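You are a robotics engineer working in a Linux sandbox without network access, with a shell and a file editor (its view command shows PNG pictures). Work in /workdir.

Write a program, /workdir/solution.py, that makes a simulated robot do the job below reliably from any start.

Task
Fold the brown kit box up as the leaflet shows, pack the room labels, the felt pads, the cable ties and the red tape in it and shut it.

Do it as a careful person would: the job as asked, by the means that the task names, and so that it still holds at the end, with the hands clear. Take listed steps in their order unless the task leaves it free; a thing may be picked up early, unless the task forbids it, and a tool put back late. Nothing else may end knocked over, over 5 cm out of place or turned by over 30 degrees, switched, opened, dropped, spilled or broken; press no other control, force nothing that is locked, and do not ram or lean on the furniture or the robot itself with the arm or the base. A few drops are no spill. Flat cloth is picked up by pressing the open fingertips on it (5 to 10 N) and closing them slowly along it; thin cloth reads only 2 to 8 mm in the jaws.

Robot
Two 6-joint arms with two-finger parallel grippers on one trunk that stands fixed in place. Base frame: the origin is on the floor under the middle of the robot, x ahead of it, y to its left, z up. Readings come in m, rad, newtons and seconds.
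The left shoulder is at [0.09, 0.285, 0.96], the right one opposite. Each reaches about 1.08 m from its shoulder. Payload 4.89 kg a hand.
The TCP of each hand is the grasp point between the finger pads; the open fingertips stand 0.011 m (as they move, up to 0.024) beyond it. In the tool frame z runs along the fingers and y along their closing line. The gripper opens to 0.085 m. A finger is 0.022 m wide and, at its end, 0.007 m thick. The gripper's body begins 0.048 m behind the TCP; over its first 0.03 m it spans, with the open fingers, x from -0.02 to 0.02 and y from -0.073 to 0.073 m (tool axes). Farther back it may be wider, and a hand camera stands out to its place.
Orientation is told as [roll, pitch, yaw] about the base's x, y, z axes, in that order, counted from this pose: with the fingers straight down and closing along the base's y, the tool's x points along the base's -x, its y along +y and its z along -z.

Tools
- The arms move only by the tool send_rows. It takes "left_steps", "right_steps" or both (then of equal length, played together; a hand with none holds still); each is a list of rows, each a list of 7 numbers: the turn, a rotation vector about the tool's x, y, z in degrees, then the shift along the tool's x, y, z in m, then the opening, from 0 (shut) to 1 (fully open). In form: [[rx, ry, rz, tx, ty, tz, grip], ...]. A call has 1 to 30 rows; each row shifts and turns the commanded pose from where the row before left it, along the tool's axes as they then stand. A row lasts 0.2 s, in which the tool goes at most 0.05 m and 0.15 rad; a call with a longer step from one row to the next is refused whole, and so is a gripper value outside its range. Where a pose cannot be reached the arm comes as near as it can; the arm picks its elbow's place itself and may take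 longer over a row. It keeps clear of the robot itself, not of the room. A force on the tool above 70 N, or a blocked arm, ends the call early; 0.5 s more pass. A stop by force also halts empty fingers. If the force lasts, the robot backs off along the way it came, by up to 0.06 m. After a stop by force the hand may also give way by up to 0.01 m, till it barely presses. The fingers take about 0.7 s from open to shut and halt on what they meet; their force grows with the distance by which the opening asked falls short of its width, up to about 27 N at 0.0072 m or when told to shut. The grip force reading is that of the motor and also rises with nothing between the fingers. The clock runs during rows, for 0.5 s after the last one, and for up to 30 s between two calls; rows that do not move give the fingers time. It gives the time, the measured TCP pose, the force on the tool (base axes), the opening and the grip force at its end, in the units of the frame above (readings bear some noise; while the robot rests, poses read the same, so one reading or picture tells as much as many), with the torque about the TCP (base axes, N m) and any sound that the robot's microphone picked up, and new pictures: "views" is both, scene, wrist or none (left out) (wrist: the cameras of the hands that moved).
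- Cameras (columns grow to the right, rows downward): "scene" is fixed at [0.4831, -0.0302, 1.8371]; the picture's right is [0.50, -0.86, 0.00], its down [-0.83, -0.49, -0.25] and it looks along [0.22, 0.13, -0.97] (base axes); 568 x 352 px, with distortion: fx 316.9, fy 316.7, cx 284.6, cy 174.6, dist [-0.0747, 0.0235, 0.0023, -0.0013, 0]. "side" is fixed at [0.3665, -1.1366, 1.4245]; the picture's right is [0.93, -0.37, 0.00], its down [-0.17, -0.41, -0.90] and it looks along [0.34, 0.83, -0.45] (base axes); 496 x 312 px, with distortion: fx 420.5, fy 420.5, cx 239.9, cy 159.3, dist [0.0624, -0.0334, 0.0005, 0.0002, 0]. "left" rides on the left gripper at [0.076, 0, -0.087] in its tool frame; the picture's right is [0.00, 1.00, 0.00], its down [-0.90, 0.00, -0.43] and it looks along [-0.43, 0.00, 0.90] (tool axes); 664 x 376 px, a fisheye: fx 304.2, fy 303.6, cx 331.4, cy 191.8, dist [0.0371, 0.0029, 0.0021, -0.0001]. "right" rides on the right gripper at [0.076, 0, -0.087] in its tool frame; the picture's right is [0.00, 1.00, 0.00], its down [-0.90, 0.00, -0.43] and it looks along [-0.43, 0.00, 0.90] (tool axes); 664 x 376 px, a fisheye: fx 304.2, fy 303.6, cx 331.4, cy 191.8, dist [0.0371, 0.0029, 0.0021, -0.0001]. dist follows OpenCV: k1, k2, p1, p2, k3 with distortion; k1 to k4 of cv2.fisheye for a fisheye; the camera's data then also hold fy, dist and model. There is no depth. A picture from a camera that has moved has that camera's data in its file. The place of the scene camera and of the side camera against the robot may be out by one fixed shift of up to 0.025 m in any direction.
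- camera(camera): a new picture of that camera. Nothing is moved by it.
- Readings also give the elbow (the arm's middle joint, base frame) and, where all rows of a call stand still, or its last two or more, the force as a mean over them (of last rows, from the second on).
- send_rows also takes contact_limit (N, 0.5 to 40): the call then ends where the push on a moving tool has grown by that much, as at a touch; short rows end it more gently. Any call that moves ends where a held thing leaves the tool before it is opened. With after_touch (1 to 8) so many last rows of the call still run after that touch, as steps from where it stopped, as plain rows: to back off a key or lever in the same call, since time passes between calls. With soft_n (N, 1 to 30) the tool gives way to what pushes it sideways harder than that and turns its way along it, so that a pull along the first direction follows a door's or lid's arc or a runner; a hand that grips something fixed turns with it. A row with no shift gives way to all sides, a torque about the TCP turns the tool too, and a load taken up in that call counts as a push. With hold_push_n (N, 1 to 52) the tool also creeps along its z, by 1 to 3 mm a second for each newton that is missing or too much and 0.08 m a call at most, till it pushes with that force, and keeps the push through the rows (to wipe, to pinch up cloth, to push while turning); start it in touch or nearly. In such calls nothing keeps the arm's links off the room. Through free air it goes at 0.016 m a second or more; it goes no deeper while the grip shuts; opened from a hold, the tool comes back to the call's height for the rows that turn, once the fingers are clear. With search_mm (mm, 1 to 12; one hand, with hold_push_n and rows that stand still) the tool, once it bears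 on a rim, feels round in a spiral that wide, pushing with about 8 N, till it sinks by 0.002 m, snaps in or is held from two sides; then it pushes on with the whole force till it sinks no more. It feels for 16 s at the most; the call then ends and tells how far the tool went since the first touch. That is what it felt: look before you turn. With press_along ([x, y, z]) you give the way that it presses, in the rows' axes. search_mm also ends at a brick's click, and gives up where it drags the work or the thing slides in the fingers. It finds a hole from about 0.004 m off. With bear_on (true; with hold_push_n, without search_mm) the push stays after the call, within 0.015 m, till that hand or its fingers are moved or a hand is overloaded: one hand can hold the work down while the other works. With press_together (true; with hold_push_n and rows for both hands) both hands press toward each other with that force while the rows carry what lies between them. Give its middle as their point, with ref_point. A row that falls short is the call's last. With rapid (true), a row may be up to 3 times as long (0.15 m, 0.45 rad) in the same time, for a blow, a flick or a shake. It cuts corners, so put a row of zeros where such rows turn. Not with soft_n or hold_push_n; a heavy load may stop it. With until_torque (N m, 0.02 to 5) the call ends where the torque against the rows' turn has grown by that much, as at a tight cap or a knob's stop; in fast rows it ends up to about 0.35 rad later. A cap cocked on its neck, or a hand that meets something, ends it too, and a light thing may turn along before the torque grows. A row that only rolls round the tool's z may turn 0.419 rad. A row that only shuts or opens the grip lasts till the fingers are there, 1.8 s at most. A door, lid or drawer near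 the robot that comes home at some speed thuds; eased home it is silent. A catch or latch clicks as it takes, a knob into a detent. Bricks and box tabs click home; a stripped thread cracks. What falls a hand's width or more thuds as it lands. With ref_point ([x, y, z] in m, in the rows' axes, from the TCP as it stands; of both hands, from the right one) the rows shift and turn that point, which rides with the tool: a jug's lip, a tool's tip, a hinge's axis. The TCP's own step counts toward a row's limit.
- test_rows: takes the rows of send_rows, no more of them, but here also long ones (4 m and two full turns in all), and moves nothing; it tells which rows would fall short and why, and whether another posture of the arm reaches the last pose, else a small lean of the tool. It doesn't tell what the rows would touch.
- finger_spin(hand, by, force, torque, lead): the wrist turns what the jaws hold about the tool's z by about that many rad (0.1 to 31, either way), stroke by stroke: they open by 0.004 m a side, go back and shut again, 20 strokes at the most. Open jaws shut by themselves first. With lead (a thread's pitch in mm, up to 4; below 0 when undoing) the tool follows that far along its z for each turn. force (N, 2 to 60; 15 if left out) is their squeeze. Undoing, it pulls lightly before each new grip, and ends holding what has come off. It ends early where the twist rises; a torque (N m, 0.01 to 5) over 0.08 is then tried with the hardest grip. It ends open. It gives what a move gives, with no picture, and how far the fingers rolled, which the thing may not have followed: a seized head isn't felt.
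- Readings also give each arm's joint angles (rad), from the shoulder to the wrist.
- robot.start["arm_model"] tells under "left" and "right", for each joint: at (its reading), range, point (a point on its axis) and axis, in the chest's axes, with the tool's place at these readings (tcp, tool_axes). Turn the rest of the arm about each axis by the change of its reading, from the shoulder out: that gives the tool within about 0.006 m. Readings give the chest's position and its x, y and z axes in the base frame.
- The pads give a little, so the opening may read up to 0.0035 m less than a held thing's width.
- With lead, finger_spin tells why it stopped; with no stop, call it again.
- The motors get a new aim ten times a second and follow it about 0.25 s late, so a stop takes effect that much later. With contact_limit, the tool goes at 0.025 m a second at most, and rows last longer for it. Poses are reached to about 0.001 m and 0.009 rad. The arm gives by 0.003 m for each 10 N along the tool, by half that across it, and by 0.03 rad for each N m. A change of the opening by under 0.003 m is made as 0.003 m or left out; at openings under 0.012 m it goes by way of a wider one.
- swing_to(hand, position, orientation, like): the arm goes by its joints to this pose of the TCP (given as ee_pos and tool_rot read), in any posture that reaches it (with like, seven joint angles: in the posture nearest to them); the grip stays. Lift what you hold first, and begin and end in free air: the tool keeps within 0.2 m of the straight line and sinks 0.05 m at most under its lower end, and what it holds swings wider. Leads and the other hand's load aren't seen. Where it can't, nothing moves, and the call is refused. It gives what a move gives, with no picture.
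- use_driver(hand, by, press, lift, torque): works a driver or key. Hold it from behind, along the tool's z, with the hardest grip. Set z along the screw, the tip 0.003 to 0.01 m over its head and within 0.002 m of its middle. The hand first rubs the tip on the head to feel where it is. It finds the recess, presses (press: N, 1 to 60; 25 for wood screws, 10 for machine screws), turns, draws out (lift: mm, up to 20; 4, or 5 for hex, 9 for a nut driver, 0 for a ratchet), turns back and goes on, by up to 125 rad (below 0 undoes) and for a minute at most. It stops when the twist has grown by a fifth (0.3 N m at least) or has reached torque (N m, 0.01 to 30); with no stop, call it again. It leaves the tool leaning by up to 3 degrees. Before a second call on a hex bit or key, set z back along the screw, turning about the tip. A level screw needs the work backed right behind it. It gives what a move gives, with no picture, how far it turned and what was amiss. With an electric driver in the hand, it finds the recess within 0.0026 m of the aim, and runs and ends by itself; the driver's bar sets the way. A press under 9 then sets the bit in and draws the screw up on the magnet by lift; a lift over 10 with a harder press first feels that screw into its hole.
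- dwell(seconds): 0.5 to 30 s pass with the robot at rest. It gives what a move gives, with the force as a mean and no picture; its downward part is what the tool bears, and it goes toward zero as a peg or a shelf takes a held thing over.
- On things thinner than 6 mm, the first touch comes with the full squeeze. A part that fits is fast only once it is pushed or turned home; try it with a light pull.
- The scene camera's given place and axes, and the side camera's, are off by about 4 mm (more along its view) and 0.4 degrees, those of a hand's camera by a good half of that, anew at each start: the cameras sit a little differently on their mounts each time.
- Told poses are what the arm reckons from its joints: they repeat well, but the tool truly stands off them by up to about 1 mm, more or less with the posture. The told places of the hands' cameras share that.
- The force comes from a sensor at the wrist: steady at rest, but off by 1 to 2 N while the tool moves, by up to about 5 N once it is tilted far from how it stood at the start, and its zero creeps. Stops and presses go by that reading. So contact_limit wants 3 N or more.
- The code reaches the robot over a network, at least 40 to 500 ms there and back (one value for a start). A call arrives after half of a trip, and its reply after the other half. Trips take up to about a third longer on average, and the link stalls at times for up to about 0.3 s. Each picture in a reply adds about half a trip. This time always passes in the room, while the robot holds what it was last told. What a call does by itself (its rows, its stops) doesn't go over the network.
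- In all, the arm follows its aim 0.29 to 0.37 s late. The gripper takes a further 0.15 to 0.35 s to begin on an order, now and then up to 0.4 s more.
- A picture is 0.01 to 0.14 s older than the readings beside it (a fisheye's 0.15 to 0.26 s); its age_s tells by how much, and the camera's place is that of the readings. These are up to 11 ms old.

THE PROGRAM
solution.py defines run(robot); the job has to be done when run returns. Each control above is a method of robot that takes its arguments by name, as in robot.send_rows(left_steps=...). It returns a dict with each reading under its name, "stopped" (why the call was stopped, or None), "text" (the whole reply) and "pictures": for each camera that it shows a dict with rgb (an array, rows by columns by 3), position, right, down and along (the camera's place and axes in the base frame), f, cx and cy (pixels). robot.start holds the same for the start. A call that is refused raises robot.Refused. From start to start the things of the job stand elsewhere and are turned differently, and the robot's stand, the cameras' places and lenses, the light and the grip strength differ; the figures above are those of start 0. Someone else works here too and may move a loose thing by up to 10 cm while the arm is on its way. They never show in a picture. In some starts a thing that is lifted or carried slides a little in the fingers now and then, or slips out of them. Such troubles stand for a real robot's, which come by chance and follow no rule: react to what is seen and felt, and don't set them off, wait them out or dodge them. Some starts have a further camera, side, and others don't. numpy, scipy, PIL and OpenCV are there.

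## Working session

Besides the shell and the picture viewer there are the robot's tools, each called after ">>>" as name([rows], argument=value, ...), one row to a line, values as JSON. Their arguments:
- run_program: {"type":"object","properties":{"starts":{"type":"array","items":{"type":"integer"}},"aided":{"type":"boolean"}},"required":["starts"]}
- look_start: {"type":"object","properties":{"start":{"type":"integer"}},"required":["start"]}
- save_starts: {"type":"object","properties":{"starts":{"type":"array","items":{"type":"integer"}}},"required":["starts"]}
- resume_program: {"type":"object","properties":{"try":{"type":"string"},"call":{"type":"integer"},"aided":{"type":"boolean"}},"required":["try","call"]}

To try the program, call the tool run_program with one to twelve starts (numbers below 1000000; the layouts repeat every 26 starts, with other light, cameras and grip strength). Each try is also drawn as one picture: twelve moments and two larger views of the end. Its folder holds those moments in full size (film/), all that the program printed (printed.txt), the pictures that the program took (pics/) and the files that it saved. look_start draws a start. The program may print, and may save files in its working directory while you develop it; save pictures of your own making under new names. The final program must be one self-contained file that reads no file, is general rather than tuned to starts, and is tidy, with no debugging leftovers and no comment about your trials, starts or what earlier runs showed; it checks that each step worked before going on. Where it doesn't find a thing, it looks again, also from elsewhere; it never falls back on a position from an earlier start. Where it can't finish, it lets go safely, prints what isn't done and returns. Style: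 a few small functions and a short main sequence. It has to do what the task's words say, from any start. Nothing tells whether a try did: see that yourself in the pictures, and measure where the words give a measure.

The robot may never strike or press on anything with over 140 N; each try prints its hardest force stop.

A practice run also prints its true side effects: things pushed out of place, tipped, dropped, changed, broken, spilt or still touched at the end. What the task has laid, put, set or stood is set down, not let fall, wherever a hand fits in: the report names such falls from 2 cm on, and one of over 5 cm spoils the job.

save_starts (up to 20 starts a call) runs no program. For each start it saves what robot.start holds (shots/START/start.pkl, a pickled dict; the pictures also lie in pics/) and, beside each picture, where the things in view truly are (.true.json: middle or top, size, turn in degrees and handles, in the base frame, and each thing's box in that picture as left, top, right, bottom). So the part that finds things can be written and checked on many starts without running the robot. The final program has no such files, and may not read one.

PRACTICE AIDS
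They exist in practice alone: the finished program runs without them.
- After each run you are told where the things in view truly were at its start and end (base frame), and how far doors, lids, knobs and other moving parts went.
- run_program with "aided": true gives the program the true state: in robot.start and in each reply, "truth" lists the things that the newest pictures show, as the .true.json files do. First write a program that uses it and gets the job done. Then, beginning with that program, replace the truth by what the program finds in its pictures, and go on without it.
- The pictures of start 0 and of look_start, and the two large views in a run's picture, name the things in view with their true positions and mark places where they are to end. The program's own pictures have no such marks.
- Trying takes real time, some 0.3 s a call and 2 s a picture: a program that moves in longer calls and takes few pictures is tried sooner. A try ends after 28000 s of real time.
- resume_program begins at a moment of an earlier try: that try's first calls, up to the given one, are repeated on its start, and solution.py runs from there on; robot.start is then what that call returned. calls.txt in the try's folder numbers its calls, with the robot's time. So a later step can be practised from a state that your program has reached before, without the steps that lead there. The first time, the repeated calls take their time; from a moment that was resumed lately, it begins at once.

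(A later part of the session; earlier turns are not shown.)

```bash
cd /workdir; cat src/a_model.py src/b_vision.py
```

```text
"""Folds the brown kit box as its leaflet shows, packs the four goods and shuts it.

Lengths are in mm, angles in degrees. The box frame has its origin under the middle
of the base, x toward the right side, y toward the lid and z up.
"""
import re

import cv2
import numpy as np
from scipy.optimize import least_squares, minimize
from scipy.spatial.transform import Rotation

X, Y, Z = np.eye(3)
HANDS = ("left", "right")
TABLE_HEIGHT = 740.0  # a first guess: the pictures and a touch correct it
CARD = 3.0
SIGN = {"right": 1, "left": -1, "back": 1, "front": -1}
GOODS = {  # size, hue, range of hue, least chroma
    "felt pads": ((55, 45, 20), 217, 11, 0.1),
    "red tape": ((54, 54, 19), 2, 10, 0.25),
    "room labels": ((70, 45, 18), 45, 9, 0.4),
    "cable ties": ((80, 30, 18), 135, 30, 0.06),
}


class Trouble(Exception):
    """A step did not go as it should."""


def require(condition, otherwise):
    if not condition:
        raise Trouble(otherwise)


# ---------------------------------------------------------------- geometry

def rot(axis, degrees):
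    x, y, z = np.asarray(axis, float) / np.linalg.norm(axis)
    k, a = np.array([[0, -z, y], [z, 0, -x], [-y, x, 0]]), np.radians(degrees)
    return np.eye(3) + np.sin(a) * k + (1 - np.cos(a)) * k @ k


def heading(degrees):
    return rot(Z, degrees) @ X


def bearing(vector):
    return np.degrees(np.arctan2(vector[1], vector[0]))


def wrap(degrees, period=360):
    return (degrees + period / 2) % period - period / 2


def tool(along, camera_side):
    """Tool axes with the fingers along one direction and the camera toward another."""
    z = np.asarray(along, float) / np.linalg.norm(along)
    x = camera_side - z * (camera_side @ z)
    x = x / np.linalg.norm(x)
    return np.column_stack([x, np.cross(z, x), z])


def panel(parent, hinge, outward, outline):
    faces = [(x, y, z) for z in (0, CARD) for x, y in outline]
    return parent, np.array([*hinge, CARD / 2]), np.asarray(outward, float), np.array(faces)


def strip(y0, half0, y1, half1):
    return [(-half0, y0), (half0, y0), (half1, y1), (-half1, y1)]


def blank():
    """Each panel's parent, hinge, outward direction and corners on the flat blank."""
    panels = {
        "base": panel(None, (0, 0), X, strip(-86.5, 96.5, 86.5, 96.5)),
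        "front wall": panel("base", (0, -86.5), -Y, strip(-86.5, 98, -141.5, 98)),
        "wall top": panel("front wall", (0, -141.5), -Y, strip(-141.5, 94, -148.3, 94)),
        "inner wall": panel("wall top", (0, -148.3), -Y, strip(-148.3, 94, -201, 90)),
        "back wall": panel("base", (0, 86.5), Y, strip(86.5, 98, 141.5, 98)),
        "lid": panel("back wall", (0, 141.5), Y, strip(141.5, 92, 304.5, 92)),
        "flap": panel("lid", (0, 304.5), Y, strip(304.5, 86.5, 349, 75.5)),
    }
    ear = [(99, 83.2), (149.3, 83.2), (149.3, 124), (139, 142.5), (99, 142.5)]
    wing = [(92, 145.5), (104, 151), (119.5, 165), (130, 181), (138.5, 203), (138.5, 278.5), (92, 297)]
    tab = [(36, -201), (68, -201), (66, -204), (38, -204)]
    for side in ("right", "left"):
        sx = SIGN[side]
        wall = [(sx * x, y) for x, y in [(96.5, -83.2), (151, -83.2), (151, 83.2), (96.5, 83.2)]]
        panels[f"{side} side"] = panel("base", (sx * 96.5, 0), sx * X, wall)
        panels[f"{side} wing"] = panel("lid", (sx * 92, 0), sx * X, [(sx * x, y) for x, y in wing])
        panels[f"{side} tab"] = panel("inner wall", (0, -201), -Y, [(sx * x, y) for x, y in tab])
        for end in ("front", "back"):
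            sy = SIGN[end]
            outline = [(sx * x, sy * y) for x, y in ear]
            panels[f"{side} {end} ear"] = panel(f"{side} side", (0, sy * 83.2), sy * Y, outline)
    return panels


PANELS = blank()


def box_frame(state):
    return rot(Z, state["yaw"]), np.array([state["x"], state["y"], state["z"]])


def box_solids(state):
    """The corners of every panel in the base frame, for the box's place and fold angles."""
    frames, solids = {None: box_frame(state)}, []
    for name, (parent, hinge, outward, corners) in PANELS.items():
        axes, origin = frames[parent]
        if state.get(name):
            fold = rot((outward[1], -outward[0], 0), state[name])
            axes, origin = axes @ fold, origin + axes @ (hinge - fold @ hinge)
        frames[name] = axes, origin
        solids.append(corners @ axes.T + origin)
    return solids


# ---------------------------------------------------------------- seeing

def project(picture, points):
    """Pixels and depths of base-frame points in a picture."""
    rays = points - 1000 * np.asarray(picture["position"])
    x, y, z = (rays @ np.asarray(picture[axis]) for axis in ("right", "down", "along"))
    k = picture.get("dist", np.zeros(5))
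    if picture.get("model") == "fisheye":
        radius = np.hypot(x, y) + 1e-9
        angle = np.arctan2(radius, z)
        scale = angle * np.polyval([*k[3::-1], 1], angle ** 2) / radius
        u, v = x * scale, y * scale
    else:
        x, y = x / np.maximum(z, 1), y / np.maximum(z, 1)
        r2 = np.minimum(x * x + y * y, 2)
        scale = np.polyval([k[4], k[1], k[0], 1], r2)
        u = x * scale + 2 * k[2] * x * y + k[3] * (r2 + 2 * x * x)
        v = y * scale + 2 * k[3] * x * y + k[2] * (r2 + 2 * y * y)
    pixels = [picture["f"] * u + picture["cx"], picture.get("fy", picture["f"]) * v + picture["cy"]]
    return np.stack(pixels, -1), z


def sample(image, spots):
    return cv2.remap(image.astype(np.float32), spots.astype(np.float32), None, cv2.INTER_LINEAR)


def depth(edge, points):
    """How far points lie inside the table's front edge (its inward bearing and its distance)."""
    return points[..., :2] @ heading(edge[0])[:2] - edge[1]


class View:
    """A picture redrawn as a map of the table's plane, one pixel to the millimetre."""

    def __init__(self, camera, picture, centre, half, blobs=(), edge=None, tint=None):
        self.camera, self.height = camera, centre[2]
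        self.eye = 1000 * np.asarray(picture["position"])
        self.axes = np.column_stack([picture[axis] for axis in ("right", "down", "along")])
        self.corner = np.asarray(centre[:2]) - half
        grid = np.stack(np.meshgrid(*[np.arange(2.0 * half)] * 2), -1) + self.corner
        pixels, _ = project(picture, np.dstack([grid, np.full(grid.shape[:2], self.height)]))
        rgb = np.asarray(picture["rgb"], np.float32)
        clear = np.pad(np.ones(np.array(rgb.shape[:2]) - 4, np.uint8), 2)
        for point, radius in blobs:
            pixel, distance = project(picture, point)
            if distance > 20:
                size = picture["f"] * radius / np.linalg.norm(point - self.eye)
                cv2.circle(clear, tuple(int(p) for p in pixel), int(size), 0, -1)
        self.seen = sample(clear, pixels) > 0.5
        self.rgb = cv2.GaussianBlur(sample(rgb, pixels), (0, 0), 1) + 3
        self.tint = self.balance(tint)
        self.sort_colours(depth(edge, grid) > 8 if edge else False)

    def balance(self, tint):
        """Takes the light's colour out, so that the grey table reads 1. Returns the table's tint."""
        colours = self.rgb[self.seen]
        require(len(colours), "the camera's view is blocked")
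        colours = colours[colours[:, 1] >= 0.45 * np.percentile(colours[:, 1], 90)]
        warmth = np.log(colours[:, 0] / colours[:, 2])
        if tint is not None and (greyish := abs(warmth - tint) < 0.2).sum() > 500:
            colours, warmth = colours[greyish], warmth[greyish]
        low, high = np.percentile(warmth, [10, 45])
        grey = np.median(colours[(warmth >= low) & (warmth <= high)], axis=0)
        self.rgb /= grey
        return np.log(grey[0] / grey[2])

    def sort_colours(self, on_table):
        """Tells the card from the grey table and from the redder floor."""
        red, green, blue = self.rgb.transpose(2, 0, 1)
        self.hue = cv2.cvtColor(cv2.GaussianBlur(self.rgb, (0, 0), 1), cv2.COLOR_RGB2HSV)[..., 0]
        self.brown, warmth = red - blue, np.log(red / blue)
        brownish = self.seen & (warmth > 0.3) & (red > 0.2)
        self.card = brownish & (self.hue > np.where(on_table, 20, 27)) & (self.hue < 41)
        self.table = self.seen & (abs(warmth) < 0.25) & (green > 0.4)
        self.ground = self.table | brownish & ~self.card & (self.hue < 26)
        self.evidence = self.card.astype(np.float32) - self.ground

    def spots(self, points, state):
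        """Where base-frame points show on the map, given how the camera sits on its mount."""
        mount = np.array([state.get((self.camera, i), 0.0) for i in range(6)])
        rays = points - self.eye - self.axes @ mount[:3]
        rays = rays + np.cross(self.axes @ np.radians(mount[3:]), rays)
        return self.eye[:2] + rays[..., :2] * (self.height - self.eye[2]) / rays[..., 2:] - self.corner

    def cover(self, solids, state):
        """The part of the map that convex solids cover."""
        mask = np.zeros(self.seen.shape, np.uint8)
        for solid in solids:
            hull = cv2.convexHull(np.round(8 * self.spots(solid, state)).astype(np.int32))
            cv2.fillConvexPoly(mask, hull, 1, shift=3)
        return mask


def outline_matches(view, state, reach):
    """Points on the box's expected outline, each with the card's edge found across it."""
    solids, first, rows = box_solids(state), 0, []
    spots = view.spots(np.vstack(solids), state)
    for solid in solids:
        hull = first + cv2.convexHull(spots[first:first + len(solid)].astype(np.float32), returnPoints=False)[:, 0]
        first += len(solid)
        for i, j in zip(hull, np.roll(hull, -1)):
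            length = np.linalg.norm(spots[j] - spots[i])
            rows += [(i, j, d / length) for d in np.arange(4, length - 3, 5)]
    i, j, t = (np.array(column) for column in zip(*rows))
    point = spots[i] + (spots[j] - spots[i]) * t[:, None]
    normal = (spots[j] - spots[i]) @ [[0, -1], [1, 0]]
    normal /= np.linalg.norm(normal, axis=1)[:, None]
    steps = np.arange(-reach - 4, reach + 5)
    across = point[:, None] + normal[:, None] * steps[:, None]
    covered = sample(view.cover(solids, state), across)[:, reach + 6:reach + 12].max(1) > 0.5
    brown, card, ground = (sample(layer, across) for layer in (view.brown, view.card, view.ground))
    drop = (brown[:, 3:-5] - brown[:, 5:-3]) * (card[:, :-8] > 0.5) * (ground[:, 8:] > 0.5)
    weight = np.maximum(drop - 0.5 * drop.max(1, keepdims=True), 0)
    weight *= abs(steps[4:-4] - steps[4:-4][drop.argmax(1), None]) <= 3
    keep = ~covered & (drop.max(1) > 0.03)
    found = (weight @ steps[4:-4])[keep] / weight.sum(1)[keep] + (point * normal).sum(1)[keep]
    return i[keep], j[keep], t[keep, None], normal[keep], found


def fit_box(views, state, freedom, reaches=(14, 8, 4, 4)):
    """Fits the values named in freedom (with their spreads) to the card's outline in the views."""
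    keys, spread = list(freedom), np.array(list(freedom.values()), float)
    prior = np.array([state.get(key, 0.0) for key in keys])

    def trial(change):
        return {**state, **dict(zip(keys, prior + change * spread))}

    def misses(change, matches):
        now = trial(change)
        corners, parts = np.vstack(box_solids(now)), []
        for view, (i, j, t, normal, found) in zip(views, matches):
            spots = view.spots(corners, now)
            parts.append(((spots[i] + (spots[j] - spots[i]) * t) * normal).sum(1) - found)
        return np.concatenate(parts)

    def costs(change, matches, slack):
        return np.concatenate([change, slack * np.arctan(misses(change, matches) / slack)])

    change = np.zeros(len(keys))
    for reach in reaches:
        matches = [outline_matches(view, trial(change), reach) for view in views]
        change = least_squares(costs, change, max_nfev=8, args=(matches, reach / 2)).x
    return trial(change), int((abs(misses(change, matches)) < 1.5).sum())


def search_box(view, state, yaws):
    """The box's place on a map, roughly: its shape is tried everywhere at each yaw."""
    def shrink(image):
        return cv2.resize(image.astype(np.float32), None, fx=0.25, fy=0.25, interpolation=cv2.INTER_AREA)

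    evidence, best = np.pad(shrink(view.evidence), 60), (-np.inf, state)
    for yaw in yaws:
        turned = {**state, "yaw": yaw}
        inside = shrink(view.cover(box_solids(turned), turned))
        around = cv2.dilate(inside, np.ones((11, 11))) - inside
        shape = inside / inside.sum() - around / around.sum()
        left, top, width, height = cv2.boundingRect((shape != 0).astype(np.uint8))
        scores = cv2.matchTemplate(evidence, shape[top:top + height, left:left + width], cv2.TM_CCORR)
        _, score, _, (column, row) = cv2.minMaxLoc(scores)
        if score > best[0]:
            best = score, {**turned, "x": state["x"] + 4 * (column - 60 - left), "y": state["y"] + 4 * (row - 60 - top)}
    return best


def scan_fold(view, state, name):
    """The fold angle of one panel that explains the map best, to about ten degrees."""
    def score(angle):
        trial = {**state, name: angle}
        return (view.evidence * view.cover(box_solids(trial), trial)).sum() - 2 * abs(angle - state.get(name, 0))

    return max([state.get(name, 0), *range(0, 101, 10)], key=score)


def find_edge(views, state):
    """The table's front edge: the line before the box where the grey top begins."""
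    centre, layers = np.array([state["x"], state["y"]]), []
    for view in views:
        clear = cv2.dilate(view.cover(box_solids(state), state), np.ones((15, 15))) == 0
        layers.append((view, view.table & clear, view.seen & ~view.table & clear))
    inward, sideways = np.meshgrid(np.arange(-320, 0, 2.0), np.arange(-420, 421, 10.0))

    def contrast(angle):
        points = centre + np.dstack([inward, sideways, 0 * inward]) @ rot(Z, angle).T[:, :2]
        points, total = np.dstack([points, np.full(inward.shape, state["z"])]), 0
        for view, table, beyond in layers:
            spots = view.spots(points, state)
            total = total + (sample(table, spots)[:, 4:] * sample(beyond, spots)[:, :-4]).sum(0)
        total = np.convolve(total, np.ones(4), "same")
        return total.max(), angle, centre @ heading(angle)[:2] + inward[0, total.argmax()] + 3

    rough = max(contrast(bearing(centre) + turn) for turn in range(-50, 51, 2))
    return max(contrast(rough[1] + turn) for turn in np.arange(-2, 2.1, 0.5))[1:]


def good_solid(name, size, x, y, yaw, floor):
    """The corners of a good that lies on a floor; the tape is a ring."""
    if name == "red tape" and size[0] == size[1]:
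        corners = [(*heading(a)[:2], z) for a in range(0, 360, 20) for z in (0, 2)]
    else:
        corners = [(a, b, z) for a in (-1, 1) for b in (-1, 1) for z in (0, 2)]
    return np.array(corners) * size / 2 @ rot(Z, yaw).T + (x, y, floor)


def fit_good(view, state, name, size, hull):
    """How well a good of this size explains a coloured patch, and where it then lies."""
    def overlap(pose):
        solid = good_solid(name, size, *pose, state["z"] + CARD)
        shape = cv2.convexHull(view.spots(solid, state).astype(np.float32))
        shared = cv2.intersectConvexConvex(shape, hull)[0]
        return shared / (cv2.contourArea(shape) + cv2.contourArea(hull) - shared)

    middle, sides, angle = cv2.minAreaRect(hull)
    lift = (CARD + size[2] / 2) / (view.eye[2] - view.height)
    middle = (1 - lift) * (middle + view.corner) + lift * view.eye[:2]
    guess = np.array([*middle, angle + 90 * (sides[0] < sides[1])])
    simplex = np.vstack([guess, guess + np.diag([3, 3, 6])])
    best = minimize(lambda pose: -overlap(pose), guess, method="Nelder-Mead", options={"initial_simplex": simplex, "xatol": 0.1})
    return {"name": name, "fit": -best.fun, "place": np.array([*best.x[:2], 0]), "yaw": best.x[2], "size": size}


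def colour_patches(view, hue, hue_range, least_chroma):
    """Convex outlines of the patches of a colour, also of those that print or glare cuts apart."""
    chroma = np.ptp(view.rgb, axis=2)
    mask = view.seen & (abs(wrap(view.hue - hue)) < hue_range) & (chroma > np.maximum(least_chroma, 0.17 * view.rgb.max(2)))
    mask = cv2.morphologyEx(mask.astype(np.uint8), cv2.MORPH_OPEN, np.ones((3, 3)))
    for gap in (9, 31, 61):
        joined = cv2.morphologyEx(mask, cv2.MORPH_CLOSE, np.ones((gap, gap)))
        for contour in cv2.findContours(joined, cv2.RETR_EXTERNAL, cv2.CHAIN_APPROX_SIMPLE)[0]:
            hull = cv2.convexHull(contour.astype(np.float32))
            if 500 < cv2.contourArea(hull) < 9000:
                yield hull


def find_good(view, state, name):
    """The patch of the good's colour that is most like the good, lying on any of its faces."""
    (length, width, height), *colour = GOODS[name]
    found = []
    for hull in colour_patches(view, *colour):
        for size, doubt in (((length, width, height), 0), ((length, height, width), 0.1), ((width, height, length), 0.1)):
            good = fit_good(view, state, name, size, hull)
            if good["fit"] - doubt > 0.55 and np.hypot(*(good["place"][:2] - (state["x"], state["y"]))) < 660:
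                found.append({**good, "fit": good["fit"] - doubt})
    return max(found, key=lambda good: good["fit"], default=None)
```

```bash
cd /workdir; cat src/c_rig.py src/d_find.py
```

```text
# ---------------------------------------------------------------- moving

def tip_length(opening):
    """How far the fingertips stand beyond the TCP."""
    return np.sqrt(57.15 ** 2 - (opening / 2 - 5.5) ** 2) - 32.8


def stay(rows, opening=None):
    return [(None, None, opening)] * rows


class Arm:
    """One arm. A waypoint is (TCP, tool axes, opening); None leaves a part as it is."""

    def __init__(self, job, name):
        self.job, self.name = job, name
        self.shoulder = 1000 * (np.array(job.reply["chest position"]) + job.reply["arm_model"][name]["point"][0])
        self.opening = min(self.width(), 85)
        self.pressing = self.unloaded = None
        self.sync()

    def read(self, what):
        return np.array(self.job.reply[f"{self.name}_{what}"])

    def force(self):
        return self.read("force")

    def width(self):
        return 1000 * float(self.read("gripper_width"))

    def pose(self):
        return 1000 * self.read("ee_pos"), Rotation.from_euler("xyz", self.read("tool_rot")).as_matrix() @ rot(Y, 180)

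    def sync(self):
        self.place, self.axes = self.pose()

    def spare_reach(self, place, axes):
        wrist = place - 242 * axes[:, 2] - self.shoulder
        flat = np.sqrt(max(wrist[0] ** 2 + wrist[1] ** 2 - 134 ** 2, 0))
        return 817 - np.hypot(flat - 100, wrist[2])

    def blobs(self):
        """Balls that cover the hand as a camera sees it."""
        place, axes = self.pose()
        half = self.width() / 2
        balls = [(0, 0, -60, 30), (0, 0, -100, 48), (80, 0, -98, 32), (0, 0, -160, 52), (0, 0, -242, 70)]
        for side in (1, -1):
            balls += [(0, side * y, z, r) for y, z, r in ((half + 4, 12, 13), (half + 6, -8, 14), (half + 12, -28, 19), (45, -58, 24))]
        return [(place + axes @ ball[:3], ball[3]) for ball in balls]

    def divide(self, way, step, turn):
        place, axes, opening, stops = self.place, self.axes, self.opening, []
        for goal, goal_axes, goal_opening in way:
            shift = np.zeros(3) if goal is None else goal - place
            spin = np.zeros(3) if goal_axes is None else Rotation.from_matrix(axes.T @ goal_axes).as_rotvec()
            opening = opening if goal_opening is None else goal_opening
            count = int(np.ceil(max(np.linalg.norm(shift) / step, np.degrees(np.linalg.norm(spin)) / turn, 1e-3)))
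            for _ in range(count):
                place, axes = place + shift / count, axes @ Rotation.from_rotvec(spin / count).as_matrix()
                stops.append((place, axes, opening))
        return stops

    @staticmethod
    def row(start, goal):
        spin = Rotation.from_matrix(start[1].T @ goal[1]).as_rotvec(degrees=True)
        shift = start[1].T @ (goal[0] - start[0]) / 1000
        return [float(value) for value in (*spin, *shift, goal[2] / 85)]

    def move(self, way, step=45, turn=8, carrying=False, **options):
        """Follows the waypoints. Returns whether a touch that was asked for ended the move."""
        stops = self.divide(way, step, turn)
        self.job.looked = None
        while stops:
            part, stops = stops[:29], stops[29:]
            rows = [self.row(*pair) for pair in zip([(self.place, self.axes), *part], part)]
            self.job.hear(self.job.robot.send_rows(**{f"{self.name}_steps": rows}, views="none", **options))
            self.place, self.axes, self.opening = part[-1]
            stopped = self.job.reply["stopped"]
            if not stopped and "out of reach" not in self.job.reply["text"]:
                continue
            self.sync()
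            if stopped and "as much as was asked" in stopped:
                return True
            if not stopped or carrying or "held thing left" not in stopped:
                raise Trouble(stopped or f"the {self.name} hand can't reach")
            self.job.other(self).bear_down()
            done = re.search(r"row (\d+)", stopped)
            stops = self.divide(part[int(done[1]) - 1 if done else -1:], step, turn) + stops
        return False

    def bear_down(self):
        """Brings a hold up to its force; any stop of either hand slackens it."""
        if self.pressing is None:
            return
        self.sync()
        for _ in range(3):
            change = (self.force() - self.unloaded - 38 * Z) * (0.25, 0.25, 0.45)
            if np.linalg.norm(change) > 1:
                self.move([(self.place + change / 2, None, None), (self.place + change, None, None)] + stay(2))
        require(self.force()[2] - self.unloaded[2] > 25, "the hold is too light")

    def twist(self, place, axes):
        """The wrist's roll at a pose; it can't pass 180 degrees."""
        untilt = Rotation.align_vectors([-Z], [axes[:, 2]])[0]
        return wrap(bearing(untilt.apply(axes[:, 0])) - bearing(self.shoulder - place))

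    def travel(self, waypoint, clear=130, carrying=False):
        """Goes to a waypoint over the box, rolling the wrist the way that its joint allows."""
        place, axes, opening = waypoint
        self.leave()
        start = self.place + Z * max(self.job.table + clear - self.place[2], 0)
        goal = place + Z * max(self.job.table + clear - place[2], 0)
        way = [(start, None, None)]
        first, last = self.twist(start, self.axes), self.twist(goal, axes)
        if abs(last - first) > 120:
            middle = (start + goal) / 2
            side = heading(bearing(self.shoulder - middle) + (first + last) / 2)
            way.append((middle, tool(self.axes[:, 2] + axes[:, 2], side), opening))
        self.move(way + [(goal, axes, opening), waypoint] + stay(4), carrying=carrying)
        self.sync()

    def back_out(self, distance=120):
        self.pressing = None
        self.move([(self.place - distance * self.axes[:, 2], None, None)] + stay(3))
        self.sync()

    def leave(self):
        """Ends a hold."""
        if self.pressing is not None:
            self.pressing = None
            self.move([(self.place + 30 * Z, None, None), (self.place + 130 * Z, None, None)] + stay(3))
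            self.sync()


class Job:
    """The robot, and what is known of the table and the box."""

    def __init__(self, robot):
        self.robot, self.reply, self.heard = robot, robot.start, ""
        self.left, self.right = Arm(self, "left"), Arm(self, "right")
        self.fixed_cameras = [name for name in ("scene", "side") if name in robot.start["pictures"]]
        self.table = TABLE_HEIGHT
        self.state = {"x": 650.0, "y": 0.0, "z": TABLE_HEIGHT, "yaw": 0.0}
        self.edge = self.looked = self.last_view = None
        self.goods, self.tints, self.set_folds, self.lifted = {}, {}, set(), set()

    def hear(self, reply):
        self.reply = {**self.reply, **reply}
        self.heard += "".join(re.findall(r"heard.*", reply["text"]))

    def dwell(self, seconds):
        self.hear(self.robot.dwell(seconds=seconds))

    def expect(self, angle, *names):
        self.state.update(dict.fromkeys(names, angle))

    def follow(self, arm, box_direction):
        """Takes the box to be where the wall between the fingers has drawn the hand."""
        direction = self.direction(box_direction)
        shift = direction * (direction @ (arm.pose()[0] - arm.place))
        self.state.update(x=self.state["x"] + shift[0], y=self.state["y"] + shift[1])

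    def other(self, arm):
        return self.right if arm is self.left else self.left

    def point(self, box_point):
        return np.array([self.state["x"], self.state["y"], self.table]) + self.direction(box_point)

    def direction(self, box_vector):
        return rot(Z, self.state["yaw"]) @ box_vector

    def at(self, tip, axes, opening=0, pad=None):
        """The waypoint that puts the fingertips, or the one toward pad, at a box-frame point."""
        side = 0 if pad is None else np.sign(axes[:, 1] @ pad)
        tcp = np.asarray(tip, float) - axes @ (0, side * opening / 2, tip_length(opening))
        return self.point(tcp), self.direction(axes), opening

    def view(self, camera, centre, half=420):
        self.hear(self.robot.camera(camera=camera))
        blobs = self.left.blobs() + self.right.blobs()
        centre = (*centre[:2], self.state["z"])
        self.last_view = View(camera, self.reply["pictures"][camera], centre, half, blobs, self.edge, self.tints.get(camera))
        self.tints.setdefault(camera, self.last_view.tint)
        return self.last_view


# ---------------------------------------------------------------- finding the box

def camera_over(arm, point, side, height, slant=0):
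    """A waypoint from which the hand's camera looks down on a point, or as near as the arm gets."""
    tilt = rot(np.cross(Z, side), slant)
    axes = tilt @ tool(0.14 * side - Z, side)
    place = point + height * tilt @ Z - axes @ (76, 0, -87)
    while arm.spare_reach(place, axes) < 15:
        place = place + 10 * heading(bearing(arm.shoulder - place))
    return place, axes, 0


def freedom(job):
    """What may have changed since the last look, and by how much."""
    loose = [name for name in PANELS if name != "base" and "tab" not in name and name not in job.set_folds]
    return {"x": 10, "y": 10, "yaw": 3, **{name: 4 if abs(job.state.get(name, 0)) > 5 else 0.7 for name in loose}}


def locate(job, view, scan=()):
    """Fits the box to a view, from where it was and from where its shape now matches best."""
    fits = []
    for start in (job.state, search_box(view, job.state, job.state["yaw"] + np.arange(-12, 13, 4))[1]):
        for name in scan:
            start = {**start, name: scan_fold(view, start, name)}
        fits.append(fit_box([view], start, {**freedom(job), **dict.fromkeys(scan, 8)}))
    state, support = max(fits, key=lambda fit: fit[1])
    if support > 40:
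        job.state = state
    return support > 40


def search_room(job, camera="scene"):
    """Finds the box anywhere on the table, with a fixed camera."""
    view = job.view(camera, (650, -100), 750)
    score, state = search_box(view, {**job.state, "x": 650.0, "y": -100.0}, range(0, 360, 5))
    require(score > 0.7, "the box is not to be seen")
    job.state = fit_box([view], state, {"x": 20, "y": 20, "yaw": 5})[0]
    return view


def look(job, arm, y, scan=(), slant=0):
    """Looks at the box from above and updates its place and folds, unless nothing has moved."""
    if job.looked == (arm, y) and not scan:
        return
    for _ in range(2):
        side = job.direction(X) * np.sign(job.direction(X) @ (arm.shoulder - job.point((0, y, 0))))
        arm.travel(camera_over(arm, job.point((0, y, 0)), side, 315, slant))
        if locate(job, job.view(arm.name, job.point((0, 70, 0))), scan):
            job.looked = arm, y
            return
        search_room(job)
    raise Trouble("the box is not where it was seen")


def park(job, arm):
    """Takes a hand to its own side, out of the other's way and out of the picture."""
    place = arm.shoulder + (520, -np.sign(arm.shoulder[1]) * 30, 40)
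    arm.travel((place, tool(-Z, -X), 0))


def calibrate(job, arm, y):
    """Looks at the flat blank from three sides, to learn how the hand's camera sits."""
    views = []
    for turn in (-85, 0, 85):
        point = job.point((0, y, 0))
        side = heading(bearing(arm.shoulder - point) + turn)
        arm.travel(camera_over(arm, point + 30 * side, side, 300))
        views.append(job.view(arm.name, job.point((0, 70, 0))))
        before = job.point((0, 70, 0))
        require(locate(job, views[-1]), "the blank is not where it was seen")
        require(len(views) == 1 or np.linalg.norm(job.point((0, 70, 0)) - before) < 12, "the blank has moved")
    mount = {(arm.name, i): 3 if i < 3 else 0.25 for i in range(6)}
    job.expect(0, *PANELS)
    job.state = fit_box(views, job.state, {"x": 10, "y": 10, "yaw": 3, **mount})[0]


def feel_table(job, arm):
    """Touches the lid lightly, for the table's height."""
    axes = tool(-Z, X * np.sign(job.direction(X) @ (arm.shoulder - job.point((0, 200, 0)))))
    arm.travel(job.at((0, 200, 40), axes))
    require(arm.move([job.at((0, 200, -25), axes)], step=3, contact_limit=4), "no table was felt")
    job.table = arm.pose()[0][2] - tip_length(0) - CARD
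    arm.back_out()


def survey(job):
    """Finds the blank, the table's edge and height, and roughly the goods."""
    for arm in (job.left, job.right):
        park(job, arm)
    scene = search_room(job)
    in_scene = fit_box([scene], job.state, {"x": 20, "y": 20, "yaw": 5, "z": 15})[0]
    job.edge = find_edge([scene], in_scene)
    calibrate(job, job.right, 110)
    feel_table(job, job.right)
    error = box_frame(job.state)[1] - box_frame(in_scene)[1]
    if np.linalg.norm(error) > 45:
        raise Trouble("the blank has moved")
    for i, value in enumerate(scene.axes.T @ error):
        job.state["scene", i] = job.state.get(("scene", i), 0) + value
    job.edge = find_edge([scene], job.state)
    for name in GOODS:
        job.goods[name] = find_good(scene, job.state, name)
    park(job, job.right)
    calibrate(job, job.left, -30)
```

```bash
cd /workdir; cat src/e_fold.py
```

```text
# ---------------------------------------------------------------- holding and placing

DOWN = tool(-Z, X)
STATIONS = {  # the hand that works, where it looks from, where the other presses, and its lean
    "back": ("right", 145, (0, -55), (0, 0.42)),
    "front": ("left", -155, (0, 45), (0, -0.42)),
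    "raise": ("right", 215, (0, 15), (0, 0.3)),
    "lid": ("right", 310, (0, 175), (0, 0.55)),
}


def hold(job, arm, spot, lean):
    """Presses the card on the table with shut fingers that lean away from the work."""
    leans = [rot(Z, turn) @ (*lean, 0) for turn in (0, 15, -15, 30, -30, 45, -45)]
    options = [tool(lean - Z, -lean) for lean in leans]
    axes = max(options, key=lambda axes: min(arm.spare_reach(*job.at((*spot, 130), axes)[:2]), 25))
    arm.travel(job.at((*spot, 130), axes))
    arm.move([job.at((*spot, 17), axes)] + stay(3))
    arm.unloaded = arm.force()
    require(arm.move([job.at((*spot, -7), axes)], step=3, contact_limit=4), "nothing to hold on to")
    arm.pressing = job.point((*spot, 0))
    arm.bear_down()


def home(job):
    """The box's working place: near the edge, where both hands reach, and clear of the goods."""
    inward, along = heading(job.edge[0]), heading(job.edge[0] + 90)
    goods = [good["place"] @ along for good in job.goods.values() if good]
    sideways = min([-40] + [place - 290 for place in goods if place > 150])
    return inward * min(735, job.edge[1] + 114) + along * sideways, job.edge[0] + 180


def carry_box(job, arm, place, yaw):
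    """Takes the box by its standing right side and slides it to a new place."""
    axes = tool(-Z, Y)
    arm.travel(job.at((104, 0, 110), axes, 70))
    arm.move([job.at((104, 0, 25), axes, 70), job.at((96.5, 0, 18), axes, 40)] + stay(2))
    arm.move([job.at((96.5, 0, 14), axes)] + stay(5))
    require(1.5 < arm.width() < 6, "the side is not between the fingers")
    job.state.update(x=place[0], y=place[1], yaw=yaw)
    arm.move([job.at((96.5, 0, 15), axes)] + stay(1), step=10, turn=2.3)
    arm.move([job.at((100, 0, 20), axes, 60)] + stay(3) + [job.at((100, 0, 110), axes, 60)])


def drag_blank(job, arm, shift):
    """Draws the flat blank along under two fingertips."""
    axes = tool(-Z, Y)
    arm.travel(job.at((30, 60, 14), axes, 85))
    require(arm.move([job.at((30, 60, -8), axes, 85)], step=3, contact_limit=4), "the blank was not felt")
    start = arm.place - 2 * Z
    arm.move([(start, None, None), (start + shift, None, None)] + stay(1), step=10)
    arm.back_out()


def is_placed(job):
    place, yaw = home(job)
    return np.linalg.norm((job.point((0, 0, 0)) - place)[:2]) < 16 and abs(wrap(job.state["yaw"] - yaw)) < 5


def prepare(job, station, place=True):
    """Has the box in its place, held by one hand and freshly seen. Returns the other hand."""
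    name, y, spot, lean = STATIONS[station]
    arm = getattr(job, name)
    holder = job.other(arm)
    for _ in range(4):
        look(job, arm, y)
        if place and not is_placed(job):
            park(job, job.left)
            carry_box(job, job.right, *home(job))
        elif holder.pressing is None or np.linalg.norm(holder.pressing - job.point((*spot, 0))) > 15:
            hold(job, holder, spot, lean)
        else:
            return arm
    raise Trouble("the box won't stay in its place")


# ---------------------------------------------------------------- folding

class Flap:
    """Waypoints for the outer one of two open fingers at a flap of the flat blank."""

    def __init__(self, job, foot, outward, length, camera_side):
        self.job, self.foot, self.outward, self.length = job, np.array([*foot, 0]), outward, length
        self.axes = tool(-Z - 0.05 * outward, camera_side)

    def at(self, out, z, opening=85):
        return self.job.at(self.foot + out * self.outward + z * Z, self.axes, opening, self.outward)

    def arc(self, angle, short, dz=0, opening=85):
        """On the circle that the flap sweeps, so much short of its edge."""
        out, up, _ = (self.length - short) * heading(angle)
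        return self.at(out, CARD / 2 + up + dz, opening)

    def behind(self, angle, opening=85):
        """On the flap's outer face."""
        out, up, _ = (self.length - 9.5) * heading(angle) + CARD / 2 * heading(angle - 90)
        return self.at(out, CARD / 2 + up, opening)

    def lift(self, arm):
        """Presses the pad against the cut edge and carries the edge up to 60 degrees."""
        edge = self.length
        arm.travel(self.at(edge + 8, 12))
        zero = arm.force()
        way = [self.at(edge + 7, 4)] + [self.at(edge + out, -3) for out in (6, 3, -1.5, -6)] + stay(3)
        way += [self.at(edge - 6, 3), self.at(edge - 6, 10)] + [self.arc(angle, 6, -2) for angle in range(18, 61, 6)]
        arm.move(way + stay(2))
        require(np.linalg.norm(arm.force() - zero) > 3, "the edge did not come up")

    def slide_under(self, arm):
        """Gets under a flap that stands off the table already, and takes it to 60 degrees."""
        arm.travel(self.at(self.length + 8, 30))
        way = [self.at(self.length + 8, 5), self.at(self.length - 12, 5)]
        arm.move(way + [self.behind(angle) for angle in (20, 35, 50, 60)], step=20)

    def push_over(self, arm, top, seconds, narrow=35):
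        """Folds the flap on to an angle, keeps it there for the crease to set, and eases it back."""
        angles = np.linspace(70, top, 14)
        arm.move([self.behind(angle, np.interp(angle, [80, 130], [85, narrow])) for angle in angles] + stay(2))
        if seconds:
            self.job.dwell(seconds)
        out = self.length * heading(top / 2)[0] + 12
        way = [self.behind(angle, narrow) for angle in np.linspace(top, top / 2, 7)]
        arm.move(way + [self.at(out, 55, narrow), self.at(out, 110, narrow)])

    def pinch(self, arm):
        """Creases the flap, lets it spring half open and takes it by its faces, upright."""
        edge = self.length
        arm.move([self.arc(angle, 4, -1) for angle in (68, 76, 84)] + stay(2))
        arm.move([self.arc(angle, 1, -1) for angle in (70, 55, 40)] + [self.at(edge + 9, 45)], step=15)
        self.axes = tool(-Z, self.axes[:, 0])
        way = [(1.07, 0.21, 70), (0.8, 0.21, 60), (0.45, 0.36, 40), (0.18, 0.45, 15), (0.05, 0.46, 0)]
        arm.move([self.at(1.07 * edge, 45, 70)] + stay(2) + [self.at(o * edge, z * edge, w) for o, z, w in way] + stay(4), step=10)
        require(1.5 < arm.width() < 6, "the flap is not between the fingers")


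def stand_flap(job, name, station, flap, top, least, seconds=10, narrow=35):
    """Folds a flap past upright until it stays at the least angle or more."""
    for extra in (0, 6, 12):
        arm = prepare(job, station, place=name != "right side")
        if job.state.get(name, 0) < 12:
            flap.lift(arm)
        else:
            flap.slide_under(arm)
        flap.push_over(arm, top + extra, seconds, narrow)
        job.expect(0.58 * top if seconds else 0.5 * top, name)
        look(job, arm, STATIONS[station][1], [name])
        if job.state[name] >= least:
            return
    require(job.state[name] >= least - 6, f"the {name} does not stay up")


def draw_near(job):
    """Draws the blank into reach, and its near edge off the table's edge, where no finger gets at it."""
    for _ in range(5):
        look(job, job.right, STATIONS["back"][1])
        distance = depth(job.edge, job.point((0, 0, 0))) + job.edge[1]
        inside = depth(job.edge, job.point((151, 50, 0)))
        if job.state.get("right side", 0) > 12 or distance < 850 and abs(inside) > 15:
            return
        park(job, job.left)
        shift = inside + 30 if distance < 850 else distance - 810
        drag_blank(job, job.right, -heading(job.edge[0]) * shift / 0.66)


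def fold_side(job, side):
    if side == "right":
        draw_near(job)
    flap = Flap(job, (SIGN[side] * 96.5, 50), SIGN[side] * X, 54.5, Y)
    stand_flap(job, f"{side} side", "back", flap, 155, 83)


def fold_ear(job, side, end):
    """Sweeps an ear round with the shut fingers, then squeezes it toward its side."""
    name, mirror = f"{side} {end} ear", np.array([SIGN[side], SIGN[end], 1])
    arm = prepare(job, end)

    def sweep(angle, out, z=17):
        behind = heading(angle) * mirror
        tip = (np.array([96.5, 83.2, z]) + out * heading(angle + 90)) * mirror + 12.5 * behind
        return job.at(tip, tool(-Z - 0.09 * heading(angle)[0] * behind, heading(max(angle, 30)) * mirror))

    def squeeze(x, y, opening, z=17):
        return job.at(mirror * (x, y, z), tool(-Z, Y * mirror), opening, -X * mirror)

    first = min(job.state.get(name, 0), 0) - 22
    arm.travel(sweep(first, 42, 100))
    arm.move([sweep(first, 42)] + [sweep(angle, 44) for angle in (-10, 0, 10, 20)] + stay(1))
    arm.move([sweep(angle, 48 - angle / 5) for angle in range(28, 93, 8)] + stay(1))
    arm.move([squeeze(70, 96, 30), squeeze(74, 96, 60)] + stay(2), step=12)
    require(arm.width() > 55, "the fingers did not open")
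    arm.move([squeeze(74, 58, 60), squeeze(74, 58, 40), squeeze(72, 58, 26)] + stay(2), step=12)
    job.dwell(8)
    arm.move([squeeze(72, 58, 45), squeeze(70, 58, 60)] + stay(2))
    arm.move([squeeze(70, 100, 60), squeeze(70, 100, 60, 100)], step=20)
    job.expect(87, name)
    look(job, arm, STATIONS[end][1], [name])
    require(job.state[name] > 45, f"the {name} did not stay in")
    job.expect(87, name)
    job.set_folds.add(name)


def swing_wall(job, arm, outward, radius, grip, angles, lean=0):
    """Carries a wall round its hinge by the flap at its end, which the fingers hold upright."""
    way = []
    for angle in angles:
        axes = rot(np.cross(outward, Z), lean * angle) @ DOWN
        out, up, _ = radius * heading(angle)
        way.append(job.at((86.5 + out) * outward + (CARD / 2 + up) * Z - grip * axes[:, 2], axes))
    arm.move(way + stay(2))
    require(arm.width() > 1.5, "the flap has slipped from the fingers")


def raise_front_wall(job):
    arm = prepare(job, "front")
    handle = Flap(job, (0, -145), -Y, 56, X)
    if job.state.get("inner wall", 0) + job.state.get("front wall", 0) < 12:
        handle.lift(arm)
    else:
        handle.slide_under(arm)
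    job.expect(35, "inner wall")
    handle.pinch(arm)
    swing_wall(job, arm, -Y, 60.5, 19, range(6, 91, 6), 1 / 6)
    swing_wall(job, arm, -Y, 60.5, 17, (75, 60, 50), 1 / 6)
    arm.move(stay(4, 50) + [(arm.place + 70 * Z, None, None)], step=15)
    job.state.update({"front wall": 42, "wall top": 5, "inner wall": 36})
    look(job, arm, STATIONS["front"][1], ["front wall"])
    require(job.state["front wall"] > 25, "the front wall fell back")


def roll_front_wall(job):
    """Rolls the inner wall over the ears: one fingertip leads it round, the other backs the wall."""
    arm = prepare(job, "front")

    def fingertips(inner, outer):
        span = np.subtract(inner, outer)
        return job.at((0, *inner), rot(X, bearing(span)) @ DOWN, np.linalg.norm(span), Y)

    inner = [(-125, 82), (-95, 85), (-70, 80), (-49, 68), (-47, 58), (-50, 41), (-55, 34), (-62, 29), (-70, 25), (-78, 24), (-83, 24)]
    outer = [(-175, 40), (-145, 38), (-115, 37), (-89, 39), (-88, 41), (-88, 38), (-88, 34), (-88, 29), (-88, 25), (-88, 24), (-83, 24)]
    arm.travel(fingertips((-165, 76), (-212, 37)))
    for pair in zip(inner, outer):
        arm.move([fingertips(*pair)] + stay(2), step=8)
    arm.move(stay(2))
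    require(7 < arm.width() < 13, "the inner wall is not down")
    seat_tabs(job, arm)
    job.expect(90, "front wall", "wall top", "inner wall")
    look(job, arm, STATIONS["front"][1], ["front wall"])
    require(job.state["front wall"] > 80, "the tabs are not in their slots")
    job.set_folds |= {"front wall", "wall top", "inner wall", "right side", "left side"}
    job.expect(90, *job.set_folds)


def seat_tabs(job, arm):
    """Presses the rolled wall down with the knuckles, while the pads keep the tabs over their slots."""
    def astride(z, opening, lean=46):
        return job.at((-10, -83, z), rot(Y, lean) @ DOWN, opening)

    job.heard = ""
    job.follow(arm, Y)
    arm.move(stay(5, 14) + [astride(27, 14, 20), astride(30, 14), astride(16, 14)] + stay(2))
    arm.move([astride(16, 8.8)] + stay(4))
    for z in np.arange(10, -20, -2.5):
        job.follow(arm, Y)
        arm.move([astride(z, 8.8)] + stay(3))
        push = arm.force()[2]
        if push > 30 and job.heard.count("click") < 2:
            arm.move(stay(4, 0) + stay(5, 8.8))
        if push > 50:
            break
    job.dwell(8)
    arm.move([astride(12, 8.8)] + stay(2) + [astride(15, 14)] + stay(4))
    arm.move([astride(30, 14), astride(30, 30)] + stay(3) + [astride(30, 30, 0), astride(130, 30, 0)])


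def raise_back_wall(job):
    """Folds the back wall up with the lid on it, and lays the lid back down for its own flaps."""
    arm = prepare(job, "raise")
    handle = Flap(job, (0, 304.5), Y, 44.5, X)
    if job.state.get("flap", 0) + job.state.get("back wall", 0) < 12:
        handle.lift(arm)
    else:
        handle.slide_under(arm)
    job.expect(38, "flap")
    handle.pinch(arm)
    swing_wall(job, arm, Y, 220, 14, range(6, 91, 6))
    swing_wall(job, arm, Y, 220, 13, range(84, -1, -6))
    hold(job, job.other(arm), *STATIONS["lid"][2:])
    arm.move(stay(4, 55) + [(arm.place + 100 * Z, None, None)])


def fold_wing(job, side):
    flap = Flap(job, (SIGN[side] * 92, 262), SIGN[side] * X, 47, Y)
    stand_flap(job, f"{side} wing", "lid", flap, 157, 85)


def fold_flap(job):
    """The flap keeps some of its spring: that is what holds the lid shut."""
    stand_flap(job, "flap", "lid", Flap(job, (0, 304.5), Y, 44.5, X), 105, 40, seconds=0, narrow=60)
```

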